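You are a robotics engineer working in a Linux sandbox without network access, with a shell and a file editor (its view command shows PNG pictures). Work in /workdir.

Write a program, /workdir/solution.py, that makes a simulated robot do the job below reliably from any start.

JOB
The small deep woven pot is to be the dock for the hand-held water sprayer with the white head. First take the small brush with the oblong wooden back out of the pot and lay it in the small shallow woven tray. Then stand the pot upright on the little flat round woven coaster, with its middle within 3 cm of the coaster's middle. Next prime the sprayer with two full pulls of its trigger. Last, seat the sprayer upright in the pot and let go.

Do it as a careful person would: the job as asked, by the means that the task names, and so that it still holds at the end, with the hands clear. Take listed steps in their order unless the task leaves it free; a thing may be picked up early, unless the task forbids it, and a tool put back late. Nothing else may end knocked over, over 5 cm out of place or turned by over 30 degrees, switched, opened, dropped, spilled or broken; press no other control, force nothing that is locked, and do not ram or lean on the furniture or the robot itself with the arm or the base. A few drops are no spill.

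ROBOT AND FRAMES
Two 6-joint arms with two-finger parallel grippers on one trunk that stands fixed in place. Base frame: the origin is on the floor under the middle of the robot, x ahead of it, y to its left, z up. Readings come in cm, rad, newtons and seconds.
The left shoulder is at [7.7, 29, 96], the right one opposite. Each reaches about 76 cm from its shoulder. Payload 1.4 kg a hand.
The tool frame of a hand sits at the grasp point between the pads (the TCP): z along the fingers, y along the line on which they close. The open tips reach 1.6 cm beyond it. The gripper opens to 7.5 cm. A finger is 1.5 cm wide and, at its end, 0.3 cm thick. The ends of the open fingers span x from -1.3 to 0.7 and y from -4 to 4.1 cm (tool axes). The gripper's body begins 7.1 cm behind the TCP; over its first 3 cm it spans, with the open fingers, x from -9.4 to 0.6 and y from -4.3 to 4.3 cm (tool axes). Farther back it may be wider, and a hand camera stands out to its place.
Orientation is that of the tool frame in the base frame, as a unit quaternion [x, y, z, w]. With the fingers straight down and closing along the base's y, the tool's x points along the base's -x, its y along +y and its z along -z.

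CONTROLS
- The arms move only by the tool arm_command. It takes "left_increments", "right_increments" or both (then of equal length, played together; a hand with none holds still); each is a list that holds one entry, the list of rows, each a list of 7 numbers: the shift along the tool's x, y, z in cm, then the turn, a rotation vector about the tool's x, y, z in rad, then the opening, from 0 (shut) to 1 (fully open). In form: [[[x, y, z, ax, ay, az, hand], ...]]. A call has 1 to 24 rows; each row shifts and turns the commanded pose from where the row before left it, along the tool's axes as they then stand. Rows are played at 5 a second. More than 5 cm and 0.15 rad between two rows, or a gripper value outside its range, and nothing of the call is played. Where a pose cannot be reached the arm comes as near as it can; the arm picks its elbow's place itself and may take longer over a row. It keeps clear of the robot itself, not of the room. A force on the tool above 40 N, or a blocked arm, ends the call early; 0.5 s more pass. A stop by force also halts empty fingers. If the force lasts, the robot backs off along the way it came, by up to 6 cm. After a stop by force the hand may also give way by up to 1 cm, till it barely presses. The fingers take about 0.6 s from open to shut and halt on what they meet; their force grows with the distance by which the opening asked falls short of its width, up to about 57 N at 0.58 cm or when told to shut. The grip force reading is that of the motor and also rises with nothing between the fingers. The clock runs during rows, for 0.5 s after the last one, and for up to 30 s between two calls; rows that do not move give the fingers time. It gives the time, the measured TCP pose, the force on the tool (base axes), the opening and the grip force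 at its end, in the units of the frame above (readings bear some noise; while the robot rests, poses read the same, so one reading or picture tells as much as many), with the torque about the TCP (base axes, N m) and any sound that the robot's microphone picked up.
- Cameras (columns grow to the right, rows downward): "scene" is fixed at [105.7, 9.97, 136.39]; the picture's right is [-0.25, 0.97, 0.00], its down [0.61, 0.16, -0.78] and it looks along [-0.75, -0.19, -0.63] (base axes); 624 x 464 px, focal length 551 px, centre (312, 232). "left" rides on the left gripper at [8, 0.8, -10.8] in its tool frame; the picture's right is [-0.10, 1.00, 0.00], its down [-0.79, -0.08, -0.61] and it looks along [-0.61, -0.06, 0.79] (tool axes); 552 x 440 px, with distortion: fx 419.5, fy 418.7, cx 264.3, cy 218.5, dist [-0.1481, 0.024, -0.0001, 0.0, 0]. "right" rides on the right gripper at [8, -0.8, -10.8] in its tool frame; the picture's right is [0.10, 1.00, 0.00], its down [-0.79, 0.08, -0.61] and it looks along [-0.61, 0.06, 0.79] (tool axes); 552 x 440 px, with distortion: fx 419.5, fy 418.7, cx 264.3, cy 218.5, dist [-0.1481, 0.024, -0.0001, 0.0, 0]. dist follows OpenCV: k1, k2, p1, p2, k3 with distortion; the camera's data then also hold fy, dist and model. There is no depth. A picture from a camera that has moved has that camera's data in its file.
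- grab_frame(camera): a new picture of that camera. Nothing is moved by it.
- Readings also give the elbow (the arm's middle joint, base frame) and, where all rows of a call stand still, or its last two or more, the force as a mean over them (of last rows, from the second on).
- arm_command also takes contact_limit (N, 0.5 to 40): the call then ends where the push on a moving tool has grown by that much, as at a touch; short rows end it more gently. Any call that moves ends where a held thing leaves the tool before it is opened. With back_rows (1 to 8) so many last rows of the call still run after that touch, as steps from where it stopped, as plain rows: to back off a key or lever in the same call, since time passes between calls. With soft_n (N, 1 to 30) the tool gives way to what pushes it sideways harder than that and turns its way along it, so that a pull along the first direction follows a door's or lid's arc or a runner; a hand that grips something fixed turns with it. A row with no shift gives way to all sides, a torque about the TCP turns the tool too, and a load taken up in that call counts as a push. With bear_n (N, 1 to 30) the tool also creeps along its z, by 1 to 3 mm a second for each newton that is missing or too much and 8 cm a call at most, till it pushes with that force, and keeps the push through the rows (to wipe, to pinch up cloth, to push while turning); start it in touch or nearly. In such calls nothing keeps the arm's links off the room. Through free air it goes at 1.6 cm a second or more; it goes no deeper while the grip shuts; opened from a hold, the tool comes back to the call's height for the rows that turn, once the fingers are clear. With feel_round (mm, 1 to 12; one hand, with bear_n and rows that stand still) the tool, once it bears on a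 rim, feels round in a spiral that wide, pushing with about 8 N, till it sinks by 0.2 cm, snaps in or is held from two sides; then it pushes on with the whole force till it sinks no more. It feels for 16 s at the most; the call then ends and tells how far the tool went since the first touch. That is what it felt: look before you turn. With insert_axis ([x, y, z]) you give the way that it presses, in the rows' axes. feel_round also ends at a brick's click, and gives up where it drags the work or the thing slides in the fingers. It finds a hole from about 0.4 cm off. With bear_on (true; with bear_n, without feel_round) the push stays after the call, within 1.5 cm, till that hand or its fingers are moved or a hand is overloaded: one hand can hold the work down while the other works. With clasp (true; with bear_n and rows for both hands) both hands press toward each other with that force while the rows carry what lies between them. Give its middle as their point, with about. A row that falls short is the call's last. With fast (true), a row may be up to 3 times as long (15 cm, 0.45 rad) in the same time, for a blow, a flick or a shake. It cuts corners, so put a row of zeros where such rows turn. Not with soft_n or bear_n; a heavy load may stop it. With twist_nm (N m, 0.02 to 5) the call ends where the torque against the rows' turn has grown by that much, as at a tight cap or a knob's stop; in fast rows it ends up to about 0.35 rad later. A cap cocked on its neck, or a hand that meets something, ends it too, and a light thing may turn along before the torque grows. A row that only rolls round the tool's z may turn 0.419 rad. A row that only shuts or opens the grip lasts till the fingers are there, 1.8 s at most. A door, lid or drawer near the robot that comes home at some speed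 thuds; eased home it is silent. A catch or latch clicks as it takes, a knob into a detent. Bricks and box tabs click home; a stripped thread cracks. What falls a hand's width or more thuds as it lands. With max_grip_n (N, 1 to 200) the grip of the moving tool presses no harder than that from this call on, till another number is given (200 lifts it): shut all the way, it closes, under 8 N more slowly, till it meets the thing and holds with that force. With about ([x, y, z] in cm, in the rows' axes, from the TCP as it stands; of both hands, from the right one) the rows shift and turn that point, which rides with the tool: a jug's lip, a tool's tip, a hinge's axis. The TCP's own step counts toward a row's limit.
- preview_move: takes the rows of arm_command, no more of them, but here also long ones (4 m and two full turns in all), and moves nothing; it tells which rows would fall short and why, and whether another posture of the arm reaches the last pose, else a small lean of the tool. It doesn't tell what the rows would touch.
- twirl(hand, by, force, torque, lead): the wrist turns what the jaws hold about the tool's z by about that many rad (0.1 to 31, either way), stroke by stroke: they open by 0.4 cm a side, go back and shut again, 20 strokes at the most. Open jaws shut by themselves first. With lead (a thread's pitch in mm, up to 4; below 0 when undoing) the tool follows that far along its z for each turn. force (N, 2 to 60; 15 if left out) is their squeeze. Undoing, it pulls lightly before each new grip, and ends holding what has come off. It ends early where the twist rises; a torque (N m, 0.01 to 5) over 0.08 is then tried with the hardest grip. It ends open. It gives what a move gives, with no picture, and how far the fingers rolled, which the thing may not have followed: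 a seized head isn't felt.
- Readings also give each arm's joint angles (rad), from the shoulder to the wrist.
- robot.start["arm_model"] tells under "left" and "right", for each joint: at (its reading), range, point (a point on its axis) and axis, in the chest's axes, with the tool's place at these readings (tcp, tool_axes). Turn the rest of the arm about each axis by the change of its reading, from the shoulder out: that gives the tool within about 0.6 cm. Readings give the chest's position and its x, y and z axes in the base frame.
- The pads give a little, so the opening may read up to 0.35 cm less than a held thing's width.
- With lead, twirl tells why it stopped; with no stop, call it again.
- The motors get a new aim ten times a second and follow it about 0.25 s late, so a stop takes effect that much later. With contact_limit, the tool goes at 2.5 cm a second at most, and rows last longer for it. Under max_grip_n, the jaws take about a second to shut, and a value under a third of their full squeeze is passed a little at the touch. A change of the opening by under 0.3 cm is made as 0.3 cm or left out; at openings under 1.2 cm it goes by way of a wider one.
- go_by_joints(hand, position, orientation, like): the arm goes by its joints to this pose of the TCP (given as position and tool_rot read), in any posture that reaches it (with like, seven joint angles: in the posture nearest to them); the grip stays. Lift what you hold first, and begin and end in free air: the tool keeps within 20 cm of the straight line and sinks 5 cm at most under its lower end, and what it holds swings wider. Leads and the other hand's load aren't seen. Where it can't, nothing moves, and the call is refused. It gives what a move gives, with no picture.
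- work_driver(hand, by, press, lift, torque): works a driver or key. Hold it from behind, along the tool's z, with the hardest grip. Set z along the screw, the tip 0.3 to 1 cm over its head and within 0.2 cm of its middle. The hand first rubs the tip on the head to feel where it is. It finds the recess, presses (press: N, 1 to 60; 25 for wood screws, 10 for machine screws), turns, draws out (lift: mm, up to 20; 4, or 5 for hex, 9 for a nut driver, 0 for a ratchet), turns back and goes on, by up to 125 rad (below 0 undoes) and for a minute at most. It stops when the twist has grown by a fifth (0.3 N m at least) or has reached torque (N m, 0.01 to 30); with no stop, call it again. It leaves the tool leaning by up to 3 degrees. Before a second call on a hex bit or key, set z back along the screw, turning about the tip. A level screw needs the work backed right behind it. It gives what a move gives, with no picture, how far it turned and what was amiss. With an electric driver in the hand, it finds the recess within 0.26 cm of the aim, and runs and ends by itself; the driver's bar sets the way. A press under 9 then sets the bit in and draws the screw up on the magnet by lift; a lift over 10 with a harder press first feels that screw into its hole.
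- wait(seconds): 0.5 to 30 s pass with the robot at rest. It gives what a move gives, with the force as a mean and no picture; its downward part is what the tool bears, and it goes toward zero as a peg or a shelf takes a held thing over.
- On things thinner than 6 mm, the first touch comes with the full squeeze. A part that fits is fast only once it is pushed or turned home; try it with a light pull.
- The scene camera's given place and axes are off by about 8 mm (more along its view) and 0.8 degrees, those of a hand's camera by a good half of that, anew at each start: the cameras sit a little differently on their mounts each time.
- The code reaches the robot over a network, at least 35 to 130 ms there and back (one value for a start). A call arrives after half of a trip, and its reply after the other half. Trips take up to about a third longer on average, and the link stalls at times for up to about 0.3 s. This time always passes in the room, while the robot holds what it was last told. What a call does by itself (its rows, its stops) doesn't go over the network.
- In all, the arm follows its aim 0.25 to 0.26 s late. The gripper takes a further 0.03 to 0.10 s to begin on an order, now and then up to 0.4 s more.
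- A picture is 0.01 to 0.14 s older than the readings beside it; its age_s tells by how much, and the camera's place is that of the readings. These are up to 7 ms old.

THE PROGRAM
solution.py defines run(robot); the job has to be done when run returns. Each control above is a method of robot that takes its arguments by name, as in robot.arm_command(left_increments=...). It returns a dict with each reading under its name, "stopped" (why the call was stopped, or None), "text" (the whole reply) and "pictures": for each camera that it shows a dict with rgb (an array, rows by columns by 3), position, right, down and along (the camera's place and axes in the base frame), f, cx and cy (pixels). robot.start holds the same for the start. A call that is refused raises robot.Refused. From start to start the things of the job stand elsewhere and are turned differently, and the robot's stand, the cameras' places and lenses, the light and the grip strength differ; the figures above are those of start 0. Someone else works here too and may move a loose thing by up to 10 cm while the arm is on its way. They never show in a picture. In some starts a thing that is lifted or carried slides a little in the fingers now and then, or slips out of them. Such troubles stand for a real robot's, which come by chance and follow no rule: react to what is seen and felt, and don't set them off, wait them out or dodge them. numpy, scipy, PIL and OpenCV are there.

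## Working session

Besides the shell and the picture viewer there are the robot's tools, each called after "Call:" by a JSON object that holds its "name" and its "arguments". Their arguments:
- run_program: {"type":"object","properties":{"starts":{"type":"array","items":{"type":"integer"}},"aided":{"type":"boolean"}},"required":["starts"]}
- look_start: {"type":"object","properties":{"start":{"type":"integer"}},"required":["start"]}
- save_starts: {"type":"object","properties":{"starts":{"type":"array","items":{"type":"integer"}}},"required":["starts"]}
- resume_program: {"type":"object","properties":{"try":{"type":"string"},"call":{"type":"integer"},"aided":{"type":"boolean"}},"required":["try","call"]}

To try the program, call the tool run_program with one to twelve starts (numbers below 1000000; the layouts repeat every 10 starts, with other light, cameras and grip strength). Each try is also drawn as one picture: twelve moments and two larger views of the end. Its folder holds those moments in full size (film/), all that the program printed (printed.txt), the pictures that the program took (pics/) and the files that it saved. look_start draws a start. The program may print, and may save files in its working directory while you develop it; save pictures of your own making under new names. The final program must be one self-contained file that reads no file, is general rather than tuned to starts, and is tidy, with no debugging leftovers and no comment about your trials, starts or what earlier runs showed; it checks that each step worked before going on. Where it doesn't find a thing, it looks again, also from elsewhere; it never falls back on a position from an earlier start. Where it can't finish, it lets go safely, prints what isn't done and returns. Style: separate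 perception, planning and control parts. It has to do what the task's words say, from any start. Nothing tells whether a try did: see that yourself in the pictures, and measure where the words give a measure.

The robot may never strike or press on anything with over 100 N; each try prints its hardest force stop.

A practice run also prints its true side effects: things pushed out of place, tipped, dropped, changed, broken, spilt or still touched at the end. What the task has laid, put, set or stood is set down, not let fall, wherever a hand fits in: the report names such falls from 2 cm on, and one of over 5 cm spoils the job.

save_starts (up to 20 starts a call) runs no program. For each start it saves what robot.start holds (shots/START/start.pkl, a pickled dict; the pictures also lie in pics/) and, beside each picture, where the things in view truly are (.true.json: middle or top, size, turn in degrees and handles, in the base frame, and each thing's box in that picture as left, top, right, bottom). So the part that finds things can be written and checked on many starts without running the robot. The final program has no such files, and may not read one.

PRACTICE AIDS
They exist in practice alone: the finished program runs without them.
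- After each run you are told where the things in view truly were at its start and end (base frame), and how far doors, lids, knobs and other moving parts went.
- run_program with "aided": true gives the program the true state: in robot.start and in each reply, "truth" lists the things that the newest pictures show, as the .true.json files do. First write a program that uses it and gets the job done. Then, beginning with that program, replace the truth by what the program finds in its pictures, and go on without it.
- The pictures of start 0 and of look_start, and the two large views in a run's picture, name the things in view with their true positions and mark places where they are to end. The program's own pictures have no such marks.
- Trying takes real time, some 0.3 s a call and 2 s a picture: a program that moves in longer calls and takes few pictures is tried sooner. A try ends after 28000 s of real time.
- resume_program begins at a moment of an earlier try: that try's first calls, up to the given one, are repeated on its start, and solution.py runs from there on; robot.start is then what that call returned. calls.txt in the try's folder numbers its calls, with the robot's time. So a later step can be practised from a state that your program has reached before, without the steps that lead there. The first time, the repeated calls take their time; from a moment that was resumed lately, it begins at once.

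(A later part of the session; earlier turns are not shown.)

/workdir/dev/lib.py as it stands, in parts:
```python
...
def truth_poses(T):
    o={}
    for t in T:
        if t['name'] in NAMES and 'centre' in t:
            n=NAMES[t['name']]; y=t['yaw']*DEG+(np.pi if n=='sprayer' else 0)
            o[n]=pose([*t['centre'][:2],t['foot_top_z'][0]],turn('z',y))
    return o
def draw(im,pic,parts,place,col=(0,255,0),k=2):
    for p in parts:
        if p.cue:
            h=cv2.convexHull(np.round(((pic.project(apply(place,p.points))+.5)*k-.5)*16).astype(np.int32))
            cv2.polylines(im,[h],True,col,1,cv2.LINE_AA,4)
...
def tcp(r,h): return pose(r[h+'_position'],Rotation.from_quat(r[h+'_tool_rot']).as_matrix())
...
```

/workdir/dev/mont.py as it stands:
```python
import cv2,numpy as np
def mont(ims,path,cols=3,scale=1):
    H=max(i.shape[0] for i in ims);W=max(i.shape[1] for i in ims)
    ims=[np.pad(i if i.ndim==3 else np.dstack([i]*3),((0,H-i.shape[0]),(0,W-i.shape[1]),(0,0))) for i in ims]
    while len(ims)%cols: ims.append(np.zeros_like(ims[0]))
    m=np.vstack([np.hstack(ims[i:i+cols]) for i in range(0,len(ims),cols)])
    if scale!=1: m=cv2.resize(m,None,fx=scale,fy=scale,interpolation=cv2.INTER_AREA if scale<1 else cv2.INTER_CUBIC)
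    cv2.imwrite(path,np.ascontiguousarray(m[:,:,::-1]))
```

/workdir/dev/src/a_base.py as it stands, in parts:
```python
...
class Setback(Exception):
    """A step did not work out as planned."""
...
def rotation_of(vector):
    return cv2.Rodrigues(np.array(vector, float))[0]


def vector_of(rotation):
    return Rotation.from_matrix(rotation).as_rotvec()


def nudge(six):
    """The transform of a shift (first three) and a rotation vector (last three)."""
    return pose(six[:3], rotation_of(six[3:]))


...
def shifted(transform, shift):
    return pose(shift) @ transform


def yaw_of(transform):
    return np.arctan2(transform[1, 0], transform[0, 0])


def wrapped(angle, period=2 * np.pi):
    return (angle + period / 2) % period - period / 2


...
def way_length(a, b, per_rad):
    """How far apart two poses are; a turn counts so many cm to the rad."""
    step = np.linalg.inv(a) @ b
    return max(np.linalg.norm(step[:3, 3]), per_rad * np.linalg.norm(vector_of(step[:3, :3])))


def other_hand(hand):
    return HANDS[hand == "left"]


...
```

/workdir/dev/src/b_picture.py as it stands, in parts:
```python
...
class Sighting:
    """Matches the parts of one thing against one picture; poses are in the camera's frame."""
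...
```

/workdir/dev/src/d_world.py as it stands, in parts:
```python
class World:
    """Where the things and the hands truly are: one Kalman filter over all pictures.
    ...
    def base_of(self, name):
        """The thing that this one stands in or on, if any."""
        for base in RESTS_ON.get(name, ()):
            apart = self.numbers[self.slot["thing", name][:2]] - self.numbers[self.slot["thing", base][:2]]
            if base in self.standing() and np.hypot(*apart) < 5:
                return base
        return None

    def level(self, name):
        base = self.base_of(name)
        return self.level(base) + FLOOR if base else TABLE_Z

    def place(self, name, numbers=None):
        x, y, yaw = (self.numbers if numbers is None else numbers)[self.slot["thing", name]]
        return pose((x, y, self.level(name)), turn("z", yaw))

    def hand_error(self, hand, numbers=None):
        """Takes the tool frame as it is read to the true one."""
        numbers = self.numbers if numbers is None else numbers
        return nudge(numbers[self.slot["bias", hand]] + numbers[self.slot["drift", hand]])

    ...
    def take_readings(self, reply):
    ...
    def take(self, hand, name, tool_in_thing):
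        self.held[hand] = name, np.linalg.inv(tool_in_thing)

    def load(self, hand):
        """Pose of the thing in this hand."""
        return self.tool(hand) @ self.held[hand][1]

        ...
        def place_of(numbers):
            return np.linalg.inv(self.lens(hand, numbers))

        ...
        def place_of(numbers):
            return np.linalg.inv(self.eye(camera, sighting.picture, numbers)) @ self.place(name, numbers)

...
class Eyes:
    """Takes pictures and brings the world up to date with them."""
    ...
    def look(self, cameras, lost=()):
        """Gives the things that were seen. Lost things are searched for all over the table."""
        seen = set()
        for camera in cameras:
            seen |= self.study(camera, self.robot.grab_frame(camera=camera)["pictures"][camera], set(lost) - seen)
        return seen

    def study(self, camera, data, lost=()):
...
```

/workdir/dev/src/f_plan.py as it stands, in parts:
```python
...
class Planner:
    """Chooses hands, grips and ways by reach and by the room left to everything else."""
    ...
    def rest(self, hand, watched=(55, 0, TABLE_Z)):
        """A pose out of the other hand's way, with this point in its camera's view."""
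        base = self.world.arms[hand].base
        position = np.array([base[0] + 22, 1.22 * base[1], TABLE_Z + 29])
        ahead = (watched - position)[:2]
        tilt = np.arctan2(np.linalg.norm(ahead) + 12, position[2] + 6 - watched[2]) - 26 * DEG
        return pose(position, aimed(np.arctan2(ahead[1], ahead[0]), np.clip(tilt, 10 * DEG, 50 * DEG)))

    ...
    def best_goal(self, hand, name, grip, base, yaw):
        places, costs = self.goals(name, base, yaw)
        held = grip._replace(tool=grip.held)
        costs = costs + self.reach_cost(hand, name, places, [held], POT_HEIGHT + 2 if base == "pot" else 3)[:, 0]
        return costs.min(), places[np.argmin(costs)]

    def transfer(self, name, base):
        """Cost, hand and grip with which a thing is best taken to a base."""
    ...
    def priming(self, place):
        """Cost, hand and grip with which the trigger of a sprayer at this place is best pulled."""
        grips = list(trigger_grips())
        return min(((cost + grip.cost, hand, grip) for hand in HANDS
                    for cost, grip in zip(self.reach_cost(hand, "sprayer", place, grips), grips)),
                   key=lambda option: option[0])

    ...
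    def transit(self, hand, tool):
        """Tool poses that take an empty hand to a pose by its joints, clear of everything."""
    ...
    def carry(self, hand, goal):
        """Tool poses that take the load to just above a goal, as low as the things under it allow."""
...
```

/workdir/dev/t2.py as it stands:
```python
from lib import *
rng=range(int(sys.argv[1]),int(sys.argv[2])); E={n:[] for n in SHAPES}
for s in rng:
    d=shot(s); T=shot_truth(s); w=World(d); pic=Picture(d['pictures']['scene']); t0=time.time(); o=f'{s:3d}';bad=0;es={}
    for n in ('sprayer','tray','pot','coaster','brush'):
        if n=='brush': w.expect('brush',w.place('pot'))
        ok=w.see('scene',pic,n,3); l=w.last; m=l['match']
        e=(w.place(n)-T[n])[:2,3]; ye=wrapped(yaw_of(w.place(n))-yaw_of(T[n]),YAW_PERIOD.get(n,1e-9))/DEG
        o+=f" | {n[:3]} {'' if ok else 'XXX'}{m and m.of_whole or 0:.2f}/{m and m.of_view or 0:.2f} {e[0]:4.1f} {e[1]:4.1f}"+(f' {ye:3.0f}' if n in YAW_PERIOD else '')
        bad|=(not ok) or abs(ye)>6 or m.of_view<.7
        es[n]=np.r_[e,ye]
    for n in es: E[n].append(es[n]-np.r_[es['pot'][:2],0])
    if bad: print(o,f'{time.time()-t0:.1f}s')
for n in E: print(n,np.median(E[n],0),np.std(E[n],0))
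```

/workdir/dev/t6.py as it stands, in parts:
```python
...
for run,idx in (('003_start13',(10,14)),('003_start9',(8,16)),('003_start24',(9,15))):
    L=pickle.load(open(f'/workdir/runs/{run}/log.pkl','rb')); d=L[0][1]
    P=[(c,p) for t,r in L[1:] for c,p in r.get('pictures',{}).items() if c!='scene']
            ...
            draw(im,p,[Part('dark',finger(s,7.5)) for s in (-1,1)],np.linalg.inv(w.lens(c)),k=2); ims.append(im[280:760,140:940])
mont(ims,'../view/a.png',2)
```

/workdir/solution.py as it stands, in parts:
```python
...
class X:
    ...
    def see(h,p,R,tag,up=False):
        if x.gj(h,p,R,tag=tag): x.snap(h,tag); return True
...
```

```bash
cd /workdir/dev; cat > src/g_control.py <<'E'


# ======================================================================================
# Control
# ======================================================================================

class Hands:
    """Moves the arms. Goals are true poses; the hands' errors are taken off here."""

    MAX_ROWS, ROW_TURN = 24, 0.12

    def __init__(self, robot, world):
        self.robot, self.world = robot, world
        self.asked = dict.fromkeys(HANDS, 1.0)

    def send(self, hand, rows):
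        rows = [[*map(float, row), self.asked[hand]] for row in rows]
        reply = self.robot.arm_command(**{hand + "_increments": [rows]})
        self.world.take_readings(reply)
        if reply["stopped"]:
            raise Setback(f"the {hand} arm was stopped: {reply['stopped']}")

    def follow(self, hand, tools, step):
        """Goes through these poses in straight lines, by at most this many cm a row."""
        to_read = np.linalg.inv(self.world.hand_error(hand))
        last, rows = self.world.read[hand], []
        for tool in np.array(tools) @ to_read:
            count = int(way_length(last, tool, step / self.ROW_TURN) / step) + 1
            change = np.linalg.inv(last) @ tool
            spin = vector_of(change[:3, :3]) / count
            rows += [(*(change[:3, 3] / count @ rotation_of(i * spin)), *spin) for i in range(count)]
            last = tool
        for first in range(0, len(rows), self.MAX_ROWS):
            self.send(hand, rows[first:first + self.MAX_ROWS])

    def settle(self, hand, tool, within, step=1.5, tries=3):
        """Goes to a pose, and makes up for what the soft joints leave undone."""
        for _ in range(tries):
            if self.miss(hand, tool) > within:
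                self.follow(hand, [tool], step)

    def miss(self, hand, tool):
        return way_length(self.world.tool(hand), tool, 12)

    def set_opening(self, hand, opening, rows=2):
        """Opens or shuts the fingers, and gives the opening that they come to."""
        self.asked[hand] = float(opening / FULL_OPENING)
        self.send(hand, np.zeros((rows, 6)))
        return self.world.opening[hand]


class Job:
    """The four steps, each checked and tried again if need be."""

    TRIES = 5
    ON_TARGET = {"brush": 3.6, "pot": 2.3, "sprayer": 2.4}      # cm from the base's middle

    def __init__(self, robot):
        self.robot, self.world = robot, World(robot.start)
        self.eyes, self.planner = Eyes(robot, self.world), Planner(self.world)
        self.hands = Hands(robot, self.world)
        self.exits, self.pulls = {}, 0

    def run(self):
        for camera in ("scene", *HANDS):
            self.eyes.study(camera, self.robot.start["pictures"][camera], SHAPES.keys() - self.world.known - {"brush"})
        steps = [("lay the brush in the tray", lambda: self.bring("brush", "tray")),
                 ("stand the pot on the coaster", lambda: self.bring("pot", "coaster")),
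                 ("prime the sprayer", self.prime),
                 ("seat the sprayer in the pot", lambda: self.bring("sprayer", "pot"))]
        while steps and self.attempt(*steps[0]):
            steps.pop(0)
        self.withdraw()
        print("Not done: " + "; ".join(text for text, _ in steps) if steps else "The job is done.")

    def attempt(self, text, step):
        for _ in range(self.TRIES):
            try:
                step()
                return True
            except (Setback, self.robot.Refused) as trouble:
                print(f"Trying to {text}: {trouble}")
                self.let_go()
        return False

    # ---- looking ----

    def go(self, hand, tool):
        self.hands.follow(hand, self.planner.transit(hand, tool), 4.0)

    def watch(self, hand, point):
        tool = self.planner.rest(hand, point)
        if self.hands.miss(hand, tool) > 3:
            self.go(hand, tool)

    def find(self, *names):
        """Makes sure that these things have just been seen."""
        missing = set(names) - self.eyes.look(["scene"], set(names) - self.world.known)
        spots = [self.world.place(name)[:3, 3] for name in sorted(missing & self.world.known)]
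        sweep = [np.array([x, y, TABLE_Z]) for x, y in ((55, 0), (42, -22), (42, 22), (68, -22), (68, 22))]
        for turn_number, spot in enumerate(spots + sweep):
            if not missing:
                return
            idle = [hand for hand in HANDS if hand not in self.exits]
            for hand in idle:
                self.watch(hand, spot)
            missing -= self.eyes.look(idle + ["scene"], missing if turn_number >= len(spots) else ())
        if missing:
            raise Setback("can't find the " + " or the ".join(sorted(missing)))

    # ---- taking and putting down ----

    def reach(self, hand, name, grip, within):
        """Brings the open fingers round a thing, looking again at every stage."""
        world, hands, planned = self.world, self.hands, self.world.place(name)

        def aim(distance):
            return world.place(name) @ shifted(grip.tool, distance * grip.way)

        self.watch(other_hand(hand), planned[:3, 3])
        self.go(hand, aim(STAND_OFF))
        hands.set_opening(hand, grip.opening)
        self.exits[hand] = [aim(STAND_OFF)]
        for distance in (STAND_OFF, 5.5, 3.2):
            hands.settle(hand, aim(distance), 0.5, tries=2)
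            if name not in self.eyes.look([hand] + (distance == STAND_OFF) * ["scene"]):
                self.find(name)
            if way_length(planned, world.place(name), 12) > 4:
                raise Setback(f"the {name} has been moved")
        hands.settle(hand, aim(3.2), within)
        hands.settle(hand, aim(0), within, step=0.8)
        self.exits[hand] = [aim(STAND_OFF / 2), aim(STAND_OFF)]

    def leave(self, hand):
        if hand in self.exits:
            self.hands.follow(hand, self.exits.pop(hand), 1.5)

    def check_hold(self, hand, grip):
        if not grip.widths[0] < self.world.opening[hand] < grip.widths[1]:
            raise Setback(f"the fingers do not hold the {self.world.held[hand][0]}")

    def pick(self, hand, name, grip):
        self.reach(hand, name, grip, 0.4)
        hold = grip.held.copy()
        hold[2, 3] = self.world.tool(hand)[2, 3] - self.world.level(name)
        self.hands.set_opening(hand, 0)
        self.world.take(hand, name, hold)
        self.grip = grip._replace(held=hold)
        self.check_hold(hand, grip)

    def put(self, hand, base):
        """Carries the load over a base, looks where that is now, and sets it down."""
        world, hands, grip, name = self.world, self.hands, self.grip, self.world.held[hand][0]
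        for _ in range(4):
            cost, goal = self.planner.best_goal(hand, name, grip, base, yaw_of(world.load(hand)))
            if np.isinf(cost):
                raise Setback(f"the {name} can't be put down there")
            aimed_at, way = world.place(base), self.planner.carry(hand, goal)
            hands.follow(hand, way, 1.5)
            self.check_hold(hand, grip)
            self.eyes.look(["scene", other_hand(hand)])
            if gap(aimed_at, world.place(base)) < 1.5:
                break
        else:
            raise Setback(f"the {base} does not stay in its place")
        tool = shifted(goal, (world.place(base) - aimed_at)[:3, 3]) @ grip.held
        hands.settle(hand, shifted(tool, (way[-1] - tool)[2, 3] * UP), 0.35)
        hands.settle(hand, shifted(tool, 1.2 * UP), 0.35, step=1.0)
        hands.follow(hand, [shifted(tool, -0.3 * UP)], 0.4)
        self.release(hand)

    def release(self, hand):
        world, grip = self.world, self.grip
        way = world.load(hand)[:3, :3] @ grip.way
        world.release(hand)
        self.hands.set_opening(hand, grip.opening, rows=4)
        self.exits[hand] = [shifted(world.tool(hand), STAND_OFF * way)]
        self.leave(hand)

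    def let_go(self):
        """After a setback: empties the hands and draws them back."""
        for hand in HANDS:
            try:
                if hand in self.world.held:
                    self.release(hand)
                self.leave(hand)
            except (Setback, self.robot.Refused) as trouble:
                print(f"Letting go: {trouble}")

    def withdraw(self):
        for hand in HANDS:
            try:
                self.watch(hand, np.array([55, 0, TABLE_Z]))
            except (Setback, self.robot.Refused) as trouble:
                print(f"Withdrawing: {trouble}")

    # ---- the steps ----

    def bring(self, name, base):
        world = self.world
        self.find(name, *[base] * (world.base_of(name) != base))
        if gap(world.place(name), world.place(base)) < self.ON_TARGET[name]:
            return
        _, hand, grip = self.planner.transfer(name, base)
        if hand is None:
            raise Setback(f"no hand can take the {name} to the {base}")
        self.pick(hand, name, grip)
        self.put(hand, base)
        self.eyes.look([hand])
        self.find(name)
        if gap(world.place(name), world.place(base)) > self.ON_TARGET[name]:
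            raise Setback(f"the {name} is off the middle of the {base}")

    def prime(self):
        self.find("sprayer")
        cost, hand, grip = self.planner.priming(self.world.place("sprayer"))
        if np.isinf(cost):
            raise Setback("no hand can reach the trigger")
        self.reach(hand, "sprayer", grip, 0.2)
        while self.pulls < 2:
            width = self.hands.set_opening(hand, 0, rows=4)
            self.hands.set_opening(hand, FULL_OPENING, rows=8)
            if not grip.widths[0] < width < grip.widths[1]:
                raise Setback("the trigger was not pulled all the way")
            self.pulls += 1
        self.leave(hand)


def run(robot):
    Job(robot).run()
E
cat > devtail.py <<'E'


# ---- development only ----
import pickle as _pk, time as _tm, traceback as _tb
_N={'small bristle brush':'brush','small woven tray':'tray','woven pot':'pot','woven coaster':'coaster','water sprayer':'sprayer'}
class _Rec:
    def __init__(s,robot): s._r=robot; s.start=robot.start; s.Refused=robot.Refused; s.log=[('start',{},s._pack(robot.start))]
    def _pack(s,r):
        r=dict(r); r['pictures']={c:{**p,'rgb':cv2.imencode('.png',np.ascontiguousarray(p['rgb']))[1]} for c,p in (r.get('pictures') or {}).items()}; return r
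    def __getattr__(s,n):
        def f(**k):
            try: r=getattr(s._r,n)(**k)
            except s.Refused as e: s.log.append((n,k,{'refused':str(e)})); raise
            s.log.append((n,k,s._pack(r))); return r
        return f
_run=run
def run(robot):
    rec=_Rec(robot)
    try: _run(rec)
    except Exception: _tb.print_exc()
    finally: _pk.dump(rec.log,open('log.pkl','wb'))
E
cat > build.sh <<'E'
#!/bin/bash
cd /workdir/dev; cat src/*.py > /workdir/solution.py
[ "$1" = final ] || cat devtail.py >> /workdir/solution.py
python -c "import ast;ast.parse(open('/workdir/solution.py').read())" && wc -l /workdir/solution.py
E
chmod +x build.sh; ./build.sh; python - <<'E'
import re
s=open('/workdir/dev/t2.py').read()
s=s.replace("ok=w.see('scene',pic,n,3); l=w.last; m=l['match']","ok=w.see('scene',pic,n,n!='brush'); m=LAST.get('match')")
open('/workdir/dev/t2.py','w').write(s)
open('/workdir/dev/lib.py','a').write('''
LAST={}
_fit=Sighting.fit
def _fit2(self,place_of,*a,**k):
    m=_fit(self,place_of,*a,**k); LAST.update(match=m,place=place_of(m.numbers) if m else None,sighting=self); return m
Sighting.fit=_fit2
''')
E
python t2.py 0 30
```

```text
1144 /workdir/solution.py
  0 | spr 0.53/0.90 -1.7  0.4  -2 | tra 0.98/0.98 -2.1 -0.2 | pot 0.95/0.95 -1.3  0.1 | coa 1.00/1.00 -1.1  0.3 | bru 0.48/0.67 -2.2  0.2 -11 0.8s
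 19 | spr 0.56/0.91 -1.7 -2.3  -1 | tra 0.98/0.98 -2.2 -3.6 | pot 0.95/0.95 -1.4 -2.9 | coa 1.00/1.00 -1.6 -2.6 | bru 0.45/0.63 -2.9 -2.6 -17 0.6s
 20 | spr 0.52/0.95  1.7 -0.3   0 | tra 1.00/1.00  1.7 -0.6 | pot 0.80/0.80  2.0 -0.5 | coa 1.00/1.00  2.1 -0.5 | bru 0.58/0.69  1.7 -0.4   2 0.6s
 22 | spr 0.53/0.90 -0.8  0.5  -0 | tra 0.98/0.98 -1.1 -0.2 | pot 0.87/0.87 -0.4 -0.2 | coa 1.00/1.00 -0.3 -0.1 | bru 0.50/0.68 -1.2  0.2   3 0.6s
tray [-0.45 -0.04  0.  ] [0.34 0.33 0.  ]
pot [ 0.  0. -0.] [0. 0. 0.]
coaster [-0.11  0.1  -0.  ] [0.31 0.32 0.  ]
brush [-0.43  0.1   1.33] [0.41 0.23 4.33]
sprayer [-0.38  0.28 -0.2 ] [0.51 0.34 1.2 ]
```

Call:
{"name": "run_program", "arguments": {"starts": [0], "aided": true}}

```text
start 0: the program ran to its end; ended at 163 s after 106 calls; force stops 0; side effects: none; picture: runs/006_start0/film.png
truly, at the start (base frame, cm): small bristle brush middle [39.2, -4.0, 74.1], turned -90.0 degrees; small woven tray middle [37.7, -23.3, 73.1], turned -164.0 degrees; woven pot middle [39.2, -4.0, 75.0], turned -90.0 degrees; woven coaster middle [63.7, -3.6, 72.2], turned 13.0 degrees; trigger of the sprayer middle [52.2, 15.9, 89.1], turned to -0.0 degrees (shut 0.0, open 20.0); water sprayer middle [52.2, 12.0, 79.8], turned -90.0 degrees; woven pot top [39.2, -4.0, 72.3], turned -90.0 degrees; spray head of the water sprayer middle [52.2, 13.7, 83.1], turned -90.0 degrees
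truly, at the end (base frame, cm): small bristle brush middle [37.3, -24.2, 74.1], turned -120.0 degrees; small woven tray middle [37.7, -23.3, 73.1], turned -163.0 degrees; woven pot middle [72.0, -7.6, 75.2], turned -73.0 degrees; woven coaster middle [63.7, -3.6, 72.2], turned 13.0 degrees; trigger of the sprayer middle [74.1, -6.6, 89.7], turned to -0.0 degrees (shut 0.0, open 20.0); water sprayer middle [71.3, -9.4, 80.4], turned -129.0 degrees; woven pot top [71.9, -7.6, 72.5], turned -73.0 degrees; lid middle [46.0, -54.0, 83.9], turned -90.0 degrees; peeled vine middle [30.6, 52.6, 72.1]; wood varnish tin middle [46.0, -54.0, 77.8], turned -90.0 degrees; whole vine middle [45.1, 46.3, 72.4]; whole vine middle [46.2, 47.0, 72.4]; whole vine middle [36.3, 61.3, 72.4]; whole vine middle [46.1, 55.9, 72.4]; paint brush middle [58.2, -42.0, 72.8], turned 85.0 degrees
truly, parts that move: trigger of the sprayer turns from 0 (shut) to 20 (open) degrees: -0 at the start, -0 to 20 on the way, -0 at the end
The job is done.
```

View /workdir/runs/006_start0/film.png

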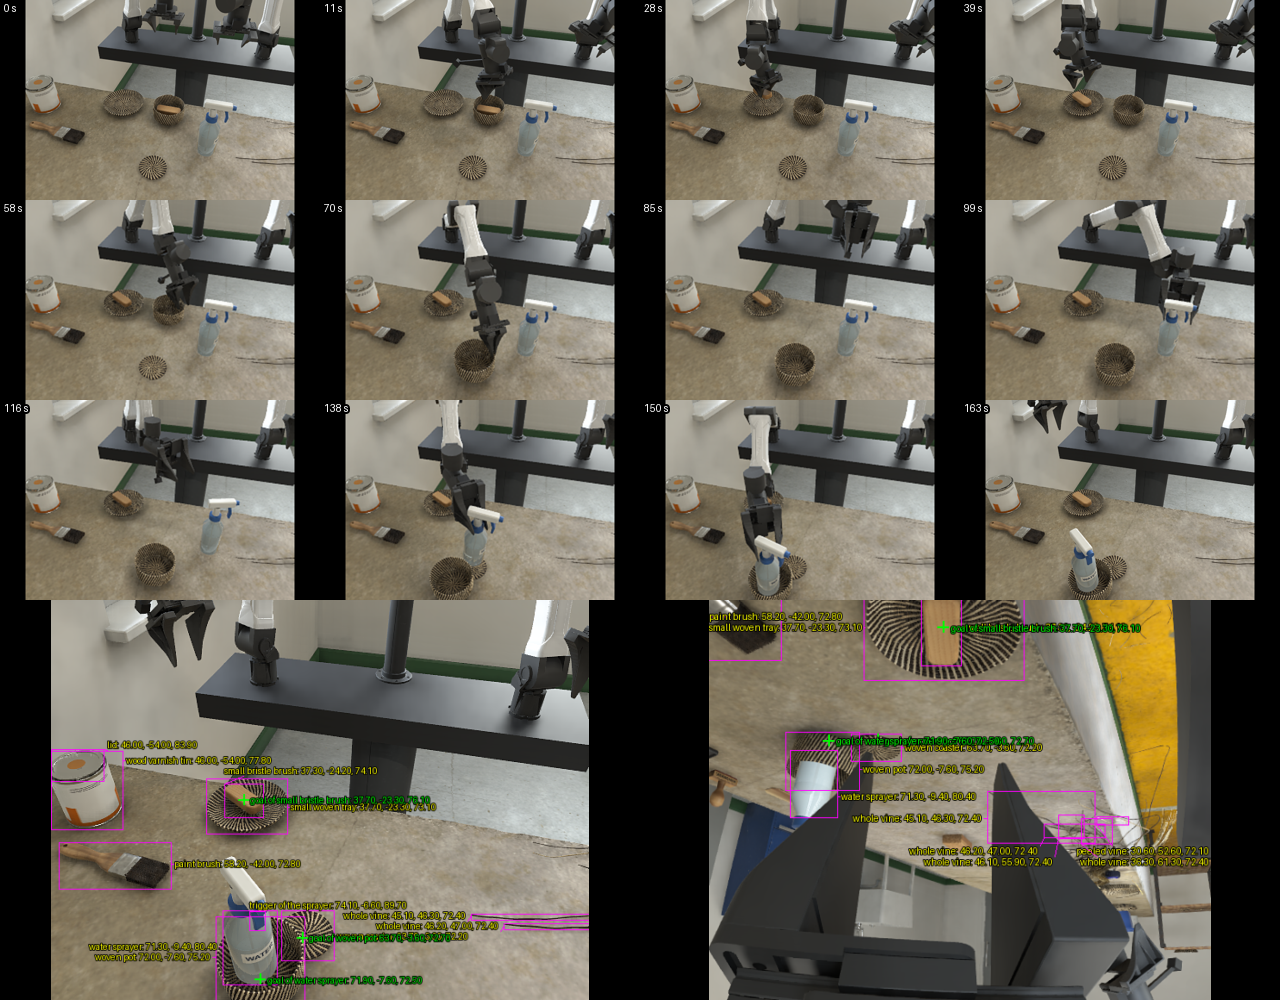

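```bash
cd /workdir/dev; cat > rp.py <<'E'
"""replay a logged run:  rp.py RUN [-v] [-p call,call,...]"""
from lib import *
import lib
run_=sys.argv[1]; V='-v' in sys.argv
PICS=[int(x) for x in sys.argv[sys.argv.index('-p')+1].split(',')] if '-p' in sys.argv else []
LO,HI=[int(x) for x in sys.argv[sys.argv.index('-r')+1].split(',')] if '-r' in sys.argv else (0,9999)
L=pickle.load(open(glob.glob(f'/workdir/runs/{run_}*')[0]+'/log.pkl','rb'))
def unpack(r):
    r=dict(r); r['pictures']={c:{**p,'rgb':cv2.imdecode(p['rgb'],1)} for c,p in r['pictures'].items()}; return r
class End(BaseException): pass
class R:
    class Refused(Exception): pass
    def __init__(s): s.start=unpack(L[0][2]); s.i=0; s.T=truth_poses(s.start.get('truth',[]))
    def __getattr__(s,n):
        def f(**k):
            s.i+=1
            if s.i>=len(L) or s.i>HI: raise End
            if L[s.i][0]!=n or (n=='grab_frame' and k!=L[s.i][1]): print('DIVERGED at',s.i,n,L[s.i][0]); raise End
            r=L[s.i][2]
            if 'refused' in r: raise s.Refused(r['refused'])
            s.T.update(truth_poses(r.get('truth') or []))
            if n=='arm_command' and V and s.i>=LO:
                h='left' if 'left_increments' in k else 'right'; rows=np.array(L[s.i][1][h+'_increments'][0]); p=job.world.read[h]
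                for row in rows: p=p@nudge(row[:6])
                e=(tcp(r,h)-p)[:3,3]; ang=np.linalg.norm(vector_of(tcp(r,h)[:3,:3]@p[:3,:3].T))/DEG
                fn=[f.function for f in __import__('inspect').stack()[2:6] if f.function not in ('follow','send','<lambda>','attempt','run')]
                print(f"{s.i:3d} t{r['clock']:.0f} {h[0]} {'/'.join(fn[::-1])} n{len(rows)} at{np.round(r[h+'_position'],1)} miss{np.round(e,1)} {ang:.1f}d o{r[h+'_opening']:.2f} g{r[h+'_finger_force']:.0f} F{np.round(r[h+'_ft_force'])}",r['stopped'] or '','REACH' if 'out of reach' in r['text'] else '')
            return unpack(r)
        return f
rob=R(); job=Job(rob); ims=[]; out=[]
_see=World.see; _study=Eyes.study
def see(self,cam,pic,n,*a,**k):
    LAST.clear(); before=self.place(n); pre=np.linalg.inv(self.eye(cam,pic,self.numbers))@before; ok=_see(self,cam,pic,n,*a,**k); m=LAST.get('match')
    if LAST:
        o=f"{n[:3]}{'' if ok else ' XX'} {m and m.of_whole or 0:.2f}/{m and m.of_view or 0:.2f}"
        if ok:
            if n in rob.T: e=(self.place(n)-rob.T[n])[:2,3]; o+=f' e{e[0]:.1f},{e[1]:.1f}'+(f',{wrapped(yaw_of(self.place(n))-yaw_of(rob.T[n]),YAW_PERIOD[n])/DEG:.0f}' if n in YAW_PERIOD else '')
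            if gap(before,self.place(n))>1.5 and rob.i: o+=f' JUMP{gap(before,self.place(n)):.1f}'
        out.append(o)
        if rob.i in PICS:
            draw(cur[0],pic,SHAPES[n],pre,(255,0,0),1)
            if m: draw(cur[0],pic,SHAPES[n],LAST['place'],(0,255,0) if ok else (255,0,255),1)
    return ok
cur=[None]
def study(self,cam,data,*a,**k):
    out.clear(); cur[0]=data['rgb'].copy(); r=_study(self,cam,data,*a,**k)
    if rob.i in PICS: ims.append(cur[0])
    he=(self.world.numbers[self.world.slot['bias',cam]]+self.world.numbers[self.world.slot['drift',cam]])*[1,1,1,57,57,57] if cam!='scene' else ''
    if rob.i>=LO and (V or any('JUMP' in o for o in out)): print(f'{rob.i:3d}   {cam}',' | '.join(out),np.round(he,1) if V and cam!='scene' else '')
    return r
World.see=see; Eyes.study=study
try: job.run()
except End: pass
if ims: mont(ims,'../view/a.png',3)
E
python rp.py 006 -v
```

```text
  0   scene spr 0.53/0.90 e-1.7,0.4,-2 | tra 0.98/0.98 e-2.1,-0.2 | pot 0.95/0.95 e-1.3,0.1 | coa 1.00/1.00 e-1.1,0.3 | bru 0.48/0.67 e-2.2,0.2,-11 
  0   left spr 0.59/0.97 e0.3,-0.4,-2 | pot 0.87/0.98 e0.2,0.3 | bru 0.77/1.00 e0.2,0.5,1 [ 0.3  0.1 -0.2 -0.8  1.6 -3.4]
  0   right tra 0.92/1.00 e-0.4,-0.3 | pot 0.90/0.95 e0.0,-0.1 | coa 1.00/1.00 e0.4,0.2 | bru 0.65/0.72 e0.3,0.1,0 [ 0.1  0.3 -0.2  0.4 -3.2 -1.1]
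  1   scene spr 0.55/0.90 e0.3,0.2,-1 | tra 0.98/0.98 e0.0,-0.1 | pot 0.95/0.95 e0.3,0.1 | coa 1.00/1.00 e0.4,0.3 | bru 0.45/0.64 e-0.6,0.2,-9 
  2 t5 l reach/watch/go n23 at[ 30.   26.6 101.7] miss[ 1.8 -9.8  0.8] 51.3d o7.50 g0 F[ 3. -1.  1.]  REACH
  3 t8 r pick/reach/go n12 at[38.8 -4.9 84.2] miss[0.1 0.2 0.6] 0.5d o7.50 g0 F[-2. -1.  2.]  
  4 t9 r bring/pick/reach/set_opening n2 at[38.8 -4.9 84.2] miss[0. 0. 0.] 0.1d o6.00 g0 F[-0. -0.  1.]  
  5 t10 r pick/reach/settle n1 at[38.6 -5.2 83.6] miss[ 0.  0. -0.] 0.3d o6.00 g0 F[-1. -0.  1.]  
  6   right pot 0.62/1.00 e-0.1,-0.0 | bru 0.73/1.00 e-0.1,0.1,-0 [ 0.3 -0.2 -0.1  0.5 -2.6 -1.1]
  7   scene spr 0.54/0.90 e-0.1,0.2,-1 | tra 0.97/0.97 e-0.3,-0.2 | pot 0.83/0.93 e0.0,-0.0 | coa 1.00/1.00 e0.1,0.1 | bru 0.45/0.66 e-0.9,0.0,-9 
  8 t13 r pick/reach/settle n3 at[38.1 -4.7 80.4] miss[ 0.2 -0.2  0.1] 0.4d o6.00 g0 F[ 1. -0.  2.]  
  9   right pot 0.57/0.92 e0.0,-0.1 | bru 0.65/0.91 e-0.0,0.2,-0 [ 0.2 -0.3 -0.1  0.6 -2.3 -1.1]
 10 t15 r pick/reach/settle n2 at[38.5 -4.2 77.6] miss[-0.3 -0.1 -0.4] 0.7d o6.00 g0 F[-5. -3.  2.]  
 11 t16 r pick/reach/settle n1 at[38.8 -4.2 77.7] miss[-0.1 -0.1 -0.3] 0.4d o6.00 g0 F[-1.  1. -1.]  
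 12   right pot 0.52/0.84 e0.1,-0.1 | bru 0.48/0.66 e0.1,0.4,-0 [ 0.1 -0.2 -0.1  0.8 -1.9 -1.2]
 13 t18 r pick/reach/settle n1 at[39. -4. 78.] miss[-0.1  0.1 -0. ] 0.4d o6.00 g0 F[0. 2. 0.]  
 14 t19 r pick/reach/settle n4 at[39.4 -3.4 75.4] miss[0.3 0.2 0.6] 0.9d o6.00 g0 F[-2. -1.  2.]  
 15 t20 r pick/reach/settle n1 at[39.2 -3.5 74.8] miss[ 0.  0. -0.] 0.2d o6.00 g0 F[ 4.  2. -0.]  
 16 t21 r bring/pick/set_opening n2 at[39.1 -3.6 74.7] miss[-0.1 -0.  -0.1] 0.3d o3.54 g56 F[-2. -2.  1.]  
 17 t26 r bring/put n24 at[ 37.2 -21.2  78.1] miss[-0.3 -0.1 -0.5] 1.2d o3.51 g56 F[ 3.  0. -2.]  
 18 t28 r bring/put n2 at[ 36.8 -23.4  78.1] miss[-0.1  0.1 -0.1] 0.4d o3.51 g57 F[-0.  1. -2.]  
 19   scene spr 0.55/0.90 e-0.1,0.1,-1 | tra 0.78/0.98 e-0.3,-0.2 | pot 0.98/0.98 e0.1,0.1 | coa 1.00/1.00 e0.2,0.1 
 20   left spr 0.50/1.00 e0.1,-0.0,-1 | tra 0.28/0.81 e-0.2,-0.4 | pot 0.60/0.90 e-0.5,0.6 | coa 0.52/1.00 e0.2,-0.1 [ 0.7 -0.2 -0.5  1.2  0.4 -2.5]
 21 t30 r bring/put/settle n1 at[ 37.1 -23.5  78.3] miss[-0.3 -0.1 -0.3] 0.9d o3.51 g57 F[-1.  1. -3.]  
 22 t30 r bring/put/settle n1 at[ 37.6 -23.5  78.7] miss[ 0.1 -0.1  0.1] 0.3d o3.51 g56 F[ 5.  1. -4.]  
 23 t32 r bring/put/settle n3 at[ 37.9 -23.3  76.8] miss[0.5 0.1 0.8] 1.4d o3.51 g57 F[-1. -0.  2.]  
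 24 t32 r bring/put/settle n1 at[ 37.4 -23.4  76. ] miss[-0.  0. -0.] 0.3d o3.51 g58 F[-1. -0.  2.]  
 25 t34 r bring/put n4 at[ 37.7 -23.4  75.4] miss[0.2 0.1 0.9] 0.4d o3.54 g57 F[-1. -0.  8.]  
 26 t36 r bring/put/release/set_opening n4 at[ 37.5 -23.4  74.6] miss[-0.2 -0.  -0.8] 0.6d o6.03 g0 F[ 0. -0.  3.]  
 27 t38 r put/release/leave n7 at[ 36.3 -24.7  82.6] miss[-0.4 -0.  -0.9] 0.9d o6.03 g0 F[ 2.  0. -3.]  
 28   right tra 0.57/0.97 e-0.0,-0.2 | pot 0.28/0.63 e-0.2,0.6 | bru 0.80/0.98 e0.1,-0.1,1 [ 0.6 -0.4 -0.3  0.9 -1.7 -2.1]
 29   scene spr 0.55/0.90 e0.0,0.0,-1 | tra 0.93/1.00 e-0.1,-0.2 | pot 0.93/0.93 e0.1,0.2 | coa 1.00/1.00 e0.3,0.2 | bru 0.97/0.97 e0.2,-0.1,-0 
 30   scene spr 0.55/0.91 e-0.0,0.1,-1 | tra 0.93/1.00 e-0.0,-0.2 | pot 0.92/0.92 e0.1,0.1 | coa 1.00/1.00 e0.3,0.2 | bru 0.98/0.98 e0.2,-0.1,-1 
 31 t42 l reach/watch/go n13 at[ 28.5  36.  101. ] miss[ 0.1  0.1 -0. ] 0.4d o7.50 g0 F[6. 1. 2.]  
 32 t47 r pick/reach/go n19 at[32.6 -2.1 85.7] miss[0.2 0.  0.9] 1.1d o6.03 g0 F[1. 0. 3.]  
 33 t48 r bring/pick/reach/set_opening n2 at[32.5 -2.1 85.6] miss[-0.1  0.  -0.1] 0.4d o4.41 g0 F[1. 0. 2.]  
 34 t49 r pick/reach/settle n1 at[32.4 -2.3 84.7] miss[ 0.  0. -0.] 0.1d o4.41 g0 F[1. 0. 2.]  
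 35   right spr 0.45/0.88 e0.1,0.0,-0 | pot 0.32/1.00 e0.1,0.0 [-0.1  0.1 -0.5  1.4 -1.5 -1.2]
 36   scene spr 0.55/0.92 e0.0,0.1,-0 | tra 0.95/0.97 e0.0,-0.2 | pot 0.98/0.98 e0.2,0.0 | coa 1.00/1.00 e0.3,0.2 | bru 0.98/0.98 e0.4,-0.0,-1 
 37 t52 r pick/reach/settle n3 at[33.4 -1.8 80.8] miss[-0.4 -0.3 -0.4] 1.0d o4.41 g0 F[-4. -3.  2.]  
 38 t53 r pick/reach/settle n1 at[33.9 -1.4 81.2] miss[ 0.1  0.1 -0. ] 0.4d o4.41 g0 F[-3. -2. -1.]  
 39   right spr 0.53/1.00 e0.1,0.1,0 | pot 0.37/1.00 e0.2,0.1 [-0.1  0.2 -0.7  1.4 -1.1 -1.3]
 40 t55 r pick/reach/settle n2 at[34.8 -0.6 79.2] miss[-0.1  0.   0.1] 0.3d o4.41 g0 F[-3. -2.  4.]  
 41   right spr 0.43/0.97 e0.2,0.1,1 | pot 0.33/0.95 e0.2,0.1 [-0.1  0.3 -0.9  1.5 -0.7 -1.3]
 42 t58 r pick/reach/settle n5 at[36.2  0.5 76.3] miss[ 0.  -0.1  0.1] 0.3d o4.41 g0 F[-5. -2.  4.]  
 43 t59 r bring/pick/set_opening n2 at[36.4  0.5 76.5] miss[0.3 0.1 0.1] 0.6d o0.45 g58 F[-3. -2.  4.]  
 44 t64 r bring/put n23 at[61.4  2.2 78.5] miss[-0.2  0.5 -0.2] 1.1d o0.45 g56 F[-11.  -5.   0.]  
 45   scene spr 0.56/0.92 e0.1,0.1,0 | tra 0.93/1.00 e0.1,-0.2 | bru 1.00/1.00 e0.5,-0.0,-1 
 46   left spr XX 0.05/0.16 | tra XX 0.45/0.57 | bru 0.98/0.98 e-1.6,5.1,5 JUMP5.6 [ 0.3 -0.1 -0.2  1.2  0.2 -3.1]
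 47 t67 r bring/put/settle n1 at[61.4  1.6 78.3] miss[-0.  -0.1 -0.7] 0.9d o0.45 g57 F[-11.  -6.   1.]  
 48 t68 r bring/put/settle n1 at[61.4  1.6 78.2] miss[-0.1 -0.1 -0.8] 0.8d o0.45 g57 F[ 9.  5. -2.]  
 49 t68 r bring/put/settle n1 at[61.3  1.6 78.6] miss[-0.2 -0.1 -0.4] 0.5d o0.45 g57 F[ 1.  0. -2.]  
 50 t69 r bring/put/settle n1 at[61.5  1.6 78.6] miss[ 0.  -0.1  0.5] 0.3d o0.45 g57 F[-1. -1. -0.]  
 51 t70 r bring/put/settle n1 at[61.6  1.8 78.7] miss[0.1 0.1 0.6] 0.6d o0.45 g58 F[-2.  0.  0.]  
 52 t71 r bring/put/settle n1 at[61.6  1.8 78.8] miss[0.2 0.1 0.6] 0.7d o0.45 g57 F[-12.  -6.   1.]  
 53 t73 r bring/put n6 at[61.7  1.8 77.4] miss[0.3 0.1 0.7] 0.9d o0.45 g57 F[1. 0. 2.]  
 54 t74 r bring/put/release/set_opening n4 at[61.7  1.8 77.4] miss[-0.  0.  0.] 0.0d o4.44 g0 F[-1. -0.  2.]  
 55 t76 r put/release/leave n6 at[58.1 -0.7 84. ] miss[ 0.2  0.2 -1.1] 0.3d o4.44 g0 F[10.  5. -3.]  
 56   right pot 0.50/1.00 e0.7,-0.0 [-0.   0.1 -0.5  1.1 -1.3 -1.2]
 57   scene spr 0.56/0.92 e0.1,0.1,0 | tra 0.78/0.98 e0.1,-0.2 | pot 0.98/0.98 e0.6,0.0 | bru 1.00/1.00 e0.6,0.1,-0 JUMP5.6 
 58   scene spr 0.55/0.92 e0.1,0.1,-0 | tra 0.78/0.98 e0.1,-0.2 | pot 0.98/0.98 e0.6,0.0 | bru 0.98/0.98 e0.5,-0.0,-1 
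 59 t80 l reach/watch/go n5 at[ 28.4  36.4 101.2] miss[ 0.1 -0.   0.3] 0.6d o7.50 g0 F[2. 3. 2.]  
 60 t85 r prime/reach/go n24 at[ 43.3   9.6 103.2] miss[ 0.  -0.1  0.1] 1.0d o4.44 g0 F[2. 4. 1.]  
 61 t88 r prime/reach/go n12 at[43.5 13.2 88.3] miss[-0.2  0.1  0.9] 0.7d o4.44 g0 F[-3. -4.  3.]  
 62 t90 r prime/reach/set_opening n2 at[43.4 13.3 88.3] miss[-0.1  0.   0. ] 0.1d o7.50 g0 F[ 1.  0. -0.]  
 63 t91 r prime/reach/settle n1 at[43.6 13.6 87.4] miss[ 0. -0.  0.] 0.5d o7.50 g0 F[-3. -3.  2.]  
 64   right spr 0.60/0.91 e0.3,0.1,0 [-0.3  0.  -0.9  1.8 -1.6 -0.3]
 65   scene spr 0.55/0.91 e0.3,0.0,-0 | tra 0.95/0.98 e0.2,-0.2 | pot 0.98/0.98 e0.7,-0.0 | bru 1.00/1.00 e0.6,-0.0,-2 
 66 t94 r prime/reach/settle n3 at[47.8 13.8 87.4] miss[-0.   0.2  0.3] 0.8d o7.50 g0 F[-5. -7.  4.]  
 67   right spr 0.53/0.91 e0.3,0.0,0 [-0.3 -0.1 -0.8  2.5 -1.5  0.2]
 68 t96 r prime/reach/settle n2 at[50.2 13.5 87.1] miss[ 0.1 -0.1  0. ] 0.3d o7.50 g0 F[-4. -6.  4.]  
 69   right spr 0.47/0.84 e0.4,0.0,1 [-0.3  0.  -1.   2.9 -1.3  0.5]
 70 t99 r prime/reach/settle n5 at[53.6 13.7 87.2] miss[0.1 0.2 0.1] 0.3d o7.50 g0 F[-7. -9.  4.]  
 71 t100 r prime/reach/settle n1 at[53.6 13.6 87. ] miss[ 0.1  0.1 -0.1] 0.3d o7.50 g0 F[1. 3. 0.]  
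 72 t102 r prime/set_opening n4 at[53.7 13.2 86.9] miss[ 0.1 -0.4 -0.1] 1.3d o5.28 g57 F[-1. -0.  0.]  
 73 t104 r prime/set_opening n8 at[53.7 13.4 86.9] miss[ 0.   0.2 -0. ] 0.6d o7.47 g0 F[1. 1. 1.]  
 74 t106 r prime/set_opening n4 at[53.7 13.2 86.8] miss[-0.  -0.2 -0.1] 1.1d o5.19 g58 F[-1. -2.  1.]  
 75 t108 r prime/set_opening n8 at[53.7 13.4 86.8] miss[0.  0.2 0. ] 1.0d o7.50 g0 F[-0.  0. -0.]  
 76 t110 r prime/leave n7 at[44.4 13.4 86.1] miss[ 0. -0. -1.] 1.4d o7.47 g0 F[ 4.  6. -5.]  
 77   scene spr 0.50/0.94 e0.3,0.0,-0 | tra 0.95/0.98 e0.2,-0.2 | pot 0.98/0.98 e0.8,-0.0 | bru 1.00/1.00 e0.6,-0.1,-2 
 78 t116 r pick/reach/go n24 at[40.   0.4 91.8] miss[-0.2  0.2 -0. ] 0.9d o7.47 g0 F[ 4.  3. -5.]  
 79 t119 r pick/reach/go n10 at[46.8  5.8 88.2] miss[ 0.  -0.4  1.3] 1.9d o7.47 g0 F[-3. -3.  3.]  
 80 t120 r bring/pick/reach/set_opening n2 at[46.8  5.8 88.1] miss[ 0.  0. -0.] 0.0d o4.89 g0 F[-2. -2.  2.]  
 81 t121 r pick/reach/settle n1 at[46.8  5.8 87. ] miss[-0. -0. -0.] 0.3d o4.89 g0 F[-3. -2.  2.]  
 82   right spr 0.54/0.91 e0.4,0.1,0 [-0.2  0.2 -1.   2.1 -0.7 -0.7]
 83   scene spr 0.55/0.93 e0.3,0.1,0 | tra 0.97/0.98 e0.3,-0.1 | pot 0.98/0.98 e0.9,0.1 | bru 1.00/1.00 e0.6,0.0,-2 
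 84 t125 r pick/reach/settle n3 at[49.5  9.3 87.1] miss[0.2 0.1 0.2] 0.7d o4.89 g0 F[-3. -3.  3.]  
 85   right spr 0.42/0.93 e0.3,0.1,1 [-0.2  0.2 -0.8  2.8 -0.7 -0.6]
 86 t127 r pick/reach/settle n2 at[50.6 10.8 86.9] miss[ 0.1 -0.1 -0.1] 0.6d o4.89 g0 F[-4. -2.  2.]  
 87   right spr 0.34/0.92 e0.3,0.1,1 [-0.1  0.2 -0.7  2.9 -0.7 -0.5]
 88 t130 r pick/reach/settle n4 at[52.  13.5 87. ] miss[-0.1  0.  -0.1] 0.7d o4.89 g0 F[-6. -6.  4.]  
 89 t132 r bring/pick/set_opening n2 at[51.9 13.7 87. ] miss[-0.1  0.2 -0. ] 0.4d o3.57 g57 F[-3. -3.  1.]  
 90 t138 r bring/put n24 at[65.4 -1.8 91.7] miss[-1.   0.1 -3.6] 5.9d o3.57 g57 F[-10.  -4.  -2.]  
 91   scene tra 0.40/1.00 e0.3,-0.1 | pot 0.60/0.84 e0.8,0.0 JUMP8.3 
 92   left tra 0.48/0.88 e0.3,-0.1 | pot 0.35/0.91 e0.7,-0.0 | coa 0.72/1.00 e0.7,0.2 | bru 0.78/0.78 e0.1,1.0,2 [ 0.2 -0.1 -0.5  1.1 -0.7 -3.3]
 93 t142 r bring/put n14 at[72.8 -7.1 95.2] miss[-0.   0.1  0.3] 0.2d o3.57 g57 F[-3. -0. -2.]  
 94   scene pot 0.40/0.92 e0.5,-0.1 | coa 0.58/1.00 e0.7,0.1 
 95   left tra 0.63/0.97 e0.3,-0.2 | pot 0.40/0.62 e0.5,-0.1 | coa 0.73/1.00 e0.7,0.1 | bru 0.83/0.83 e0.0,1.0,2 [ 0.1 -0.  -0.5  1.2 -0.7 -3.2]
 96 t144 r bring/put/settle n1 at[73.1 -7.5 94.7] miss[ 0.  -0.1 -0.2] 0.4d o3.57 g57 F[-6. -2. -2.]  
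 97 t146 r bring/put/settle n7 at[73.5 -7.4 88.2] miss[ 0.4  0.  -0.4] 0.9d o3.57 g57 F[-9. -2. -0.]  
 98 t146 r bring/put/settle n1 at[73.3 -7.4 88.3] miss[ 0.2  0.  -0.3] 0.2d o3.57 g57 F[ 7.  2. -4.]  
 99 t147 r bring/put/settle n1 at[73.  -7.5 87.9] miss[-0.1 -0.1 -0.7] 0.2d o3.57 g56 F[ 9.  2. -6.]  
100 t149 r bring/put n3 at[73.  -7.4 88. ] miss[-0.   0.1  0.9] 0.3d o3.57 g57 F[-6. -1. -1.]  
101 t150 r bring/put/release/set_opening n4 at[73.2 -7.4 88.6] miss[ 0.2 -0.   0.7] 1.6d o4.86 g0 F[-4. -1. -1.]  
102 t152 r put/release/leave n7 at[ 66.2 -11.5  90.2] miss[0.8 0.3 1.6] 3.8d o4.86 g0 F[ 0.  1. -1.]  
103   right spr XX 0.15/0.70 [-0.1  0.1 -0.5  2.2 -1.1 -0.6]
104   scene spr 0.38/0.81 e0.7,-0.2,-3 JUMP2.1 | pot 0.35/1.00 e0.6,-0.0 | coa 0.60/0.97 e0.7,0.1 
105 t160 r withdraw/watch/go n24 at[ 48.9 -33.8  99. ] miss[ 0.1 -0.2  0.1] 0.9d o4.86 g0 F[ 2.  0. -1.]  
106 t163 r withdraw/watch/go n11 at[ 28.2 -36.8 100.3] miss[-0.  -0.2 -0. ] 0.3d o4.86 g0 F[-0. -1. -2.]  
The job is done.
```

```bash
cd /workdir/dev; python rp.py 006 -p 20,46,91,92,103,104 >/dev/null; python - <<'E'
import pickle
L=pickle.load(open('/workdir/runs/006_start0/log.pkl','rb'))
print(L[2][2]['text'][:900]); print(L[31][2]['text'][:600])
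E
```

```text
clock: 5.0
left_position: [29.96, 26.56, 101.71]
left_tool_rot: [0.297, 0.946, -0.126, -0.005]
left_ft_force: [3.2, -1.1, 1.2]
left_torque: [0.05, -0.01, 0.06]
left_opening: 7.5
left_finger_force: 0.0
left_joint angles: [0.07, 0.098, 0.0, 1.587, 1.529, 1.328, -0.546]
left_elbow: [10.58, 29.71, 122.29]
left hand out of reach, approached as far as the arm can: row 11 (row 11: joint 4 at its end (1 is at the shoulder); short by 1.1 cm and 0.07 rad)
right_position: [25.72, -9.25, 102.03]
right_tool_rot: [-0.002, 1.0, -0.001, 0.002]
right_ft_force: [0.3, -0.1, -0.1]
right_torque: [0.01, 0.04, 0.02]
right_opening: 7.5
right_finger_force: 0.1
right_joint angles: [0.712, 0.187, 0.0, 1.459, 1.492, 1.574, 0.709]
right_elbow: [11.21, -25.5, 121.9]
left joints allow a turn about the tool's z of: [1.047, -2.269]
chest position: [0.01, 0.01, 96.01]
chest axes: [[1.0, 0.0, 0.0], [0.0, 1.0, 0.0], [0.0, 
clock: 42.5
left_position: [28.48, 36.05, 100.95]
left_tool_rot: [0.602, 0.752, -0.148, 0.225]
left_ft_force: [5.8, 1.3, 1.8]
left_torque: [0.08, 0.12, 0.03]
left_opening: 7.5
left_finger_force: 0.1
left_joint angles: [-0.476, -0.122, 0.0, 1.831, 1.532, 1.033, -1.854]
left_elbow: [4.88, 29.42, 122.21]
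right_position: [36.4, -24.71, 82.66]
right_tool_rot: [-0.484, 0.862, 0.085, 0.123]
right_ft_force: [-0.7, 0.5, -2.1]
right_torque: [-0.05, -0.05, -0.02]
right_opening: 6.03
right_finger_force: 0.0
right_joint angles: [0.145, 0.26, 0.0, 2.157, 0.552, 1.325, -0.855]
right_elbow: [14.69, -28.71, 12
```

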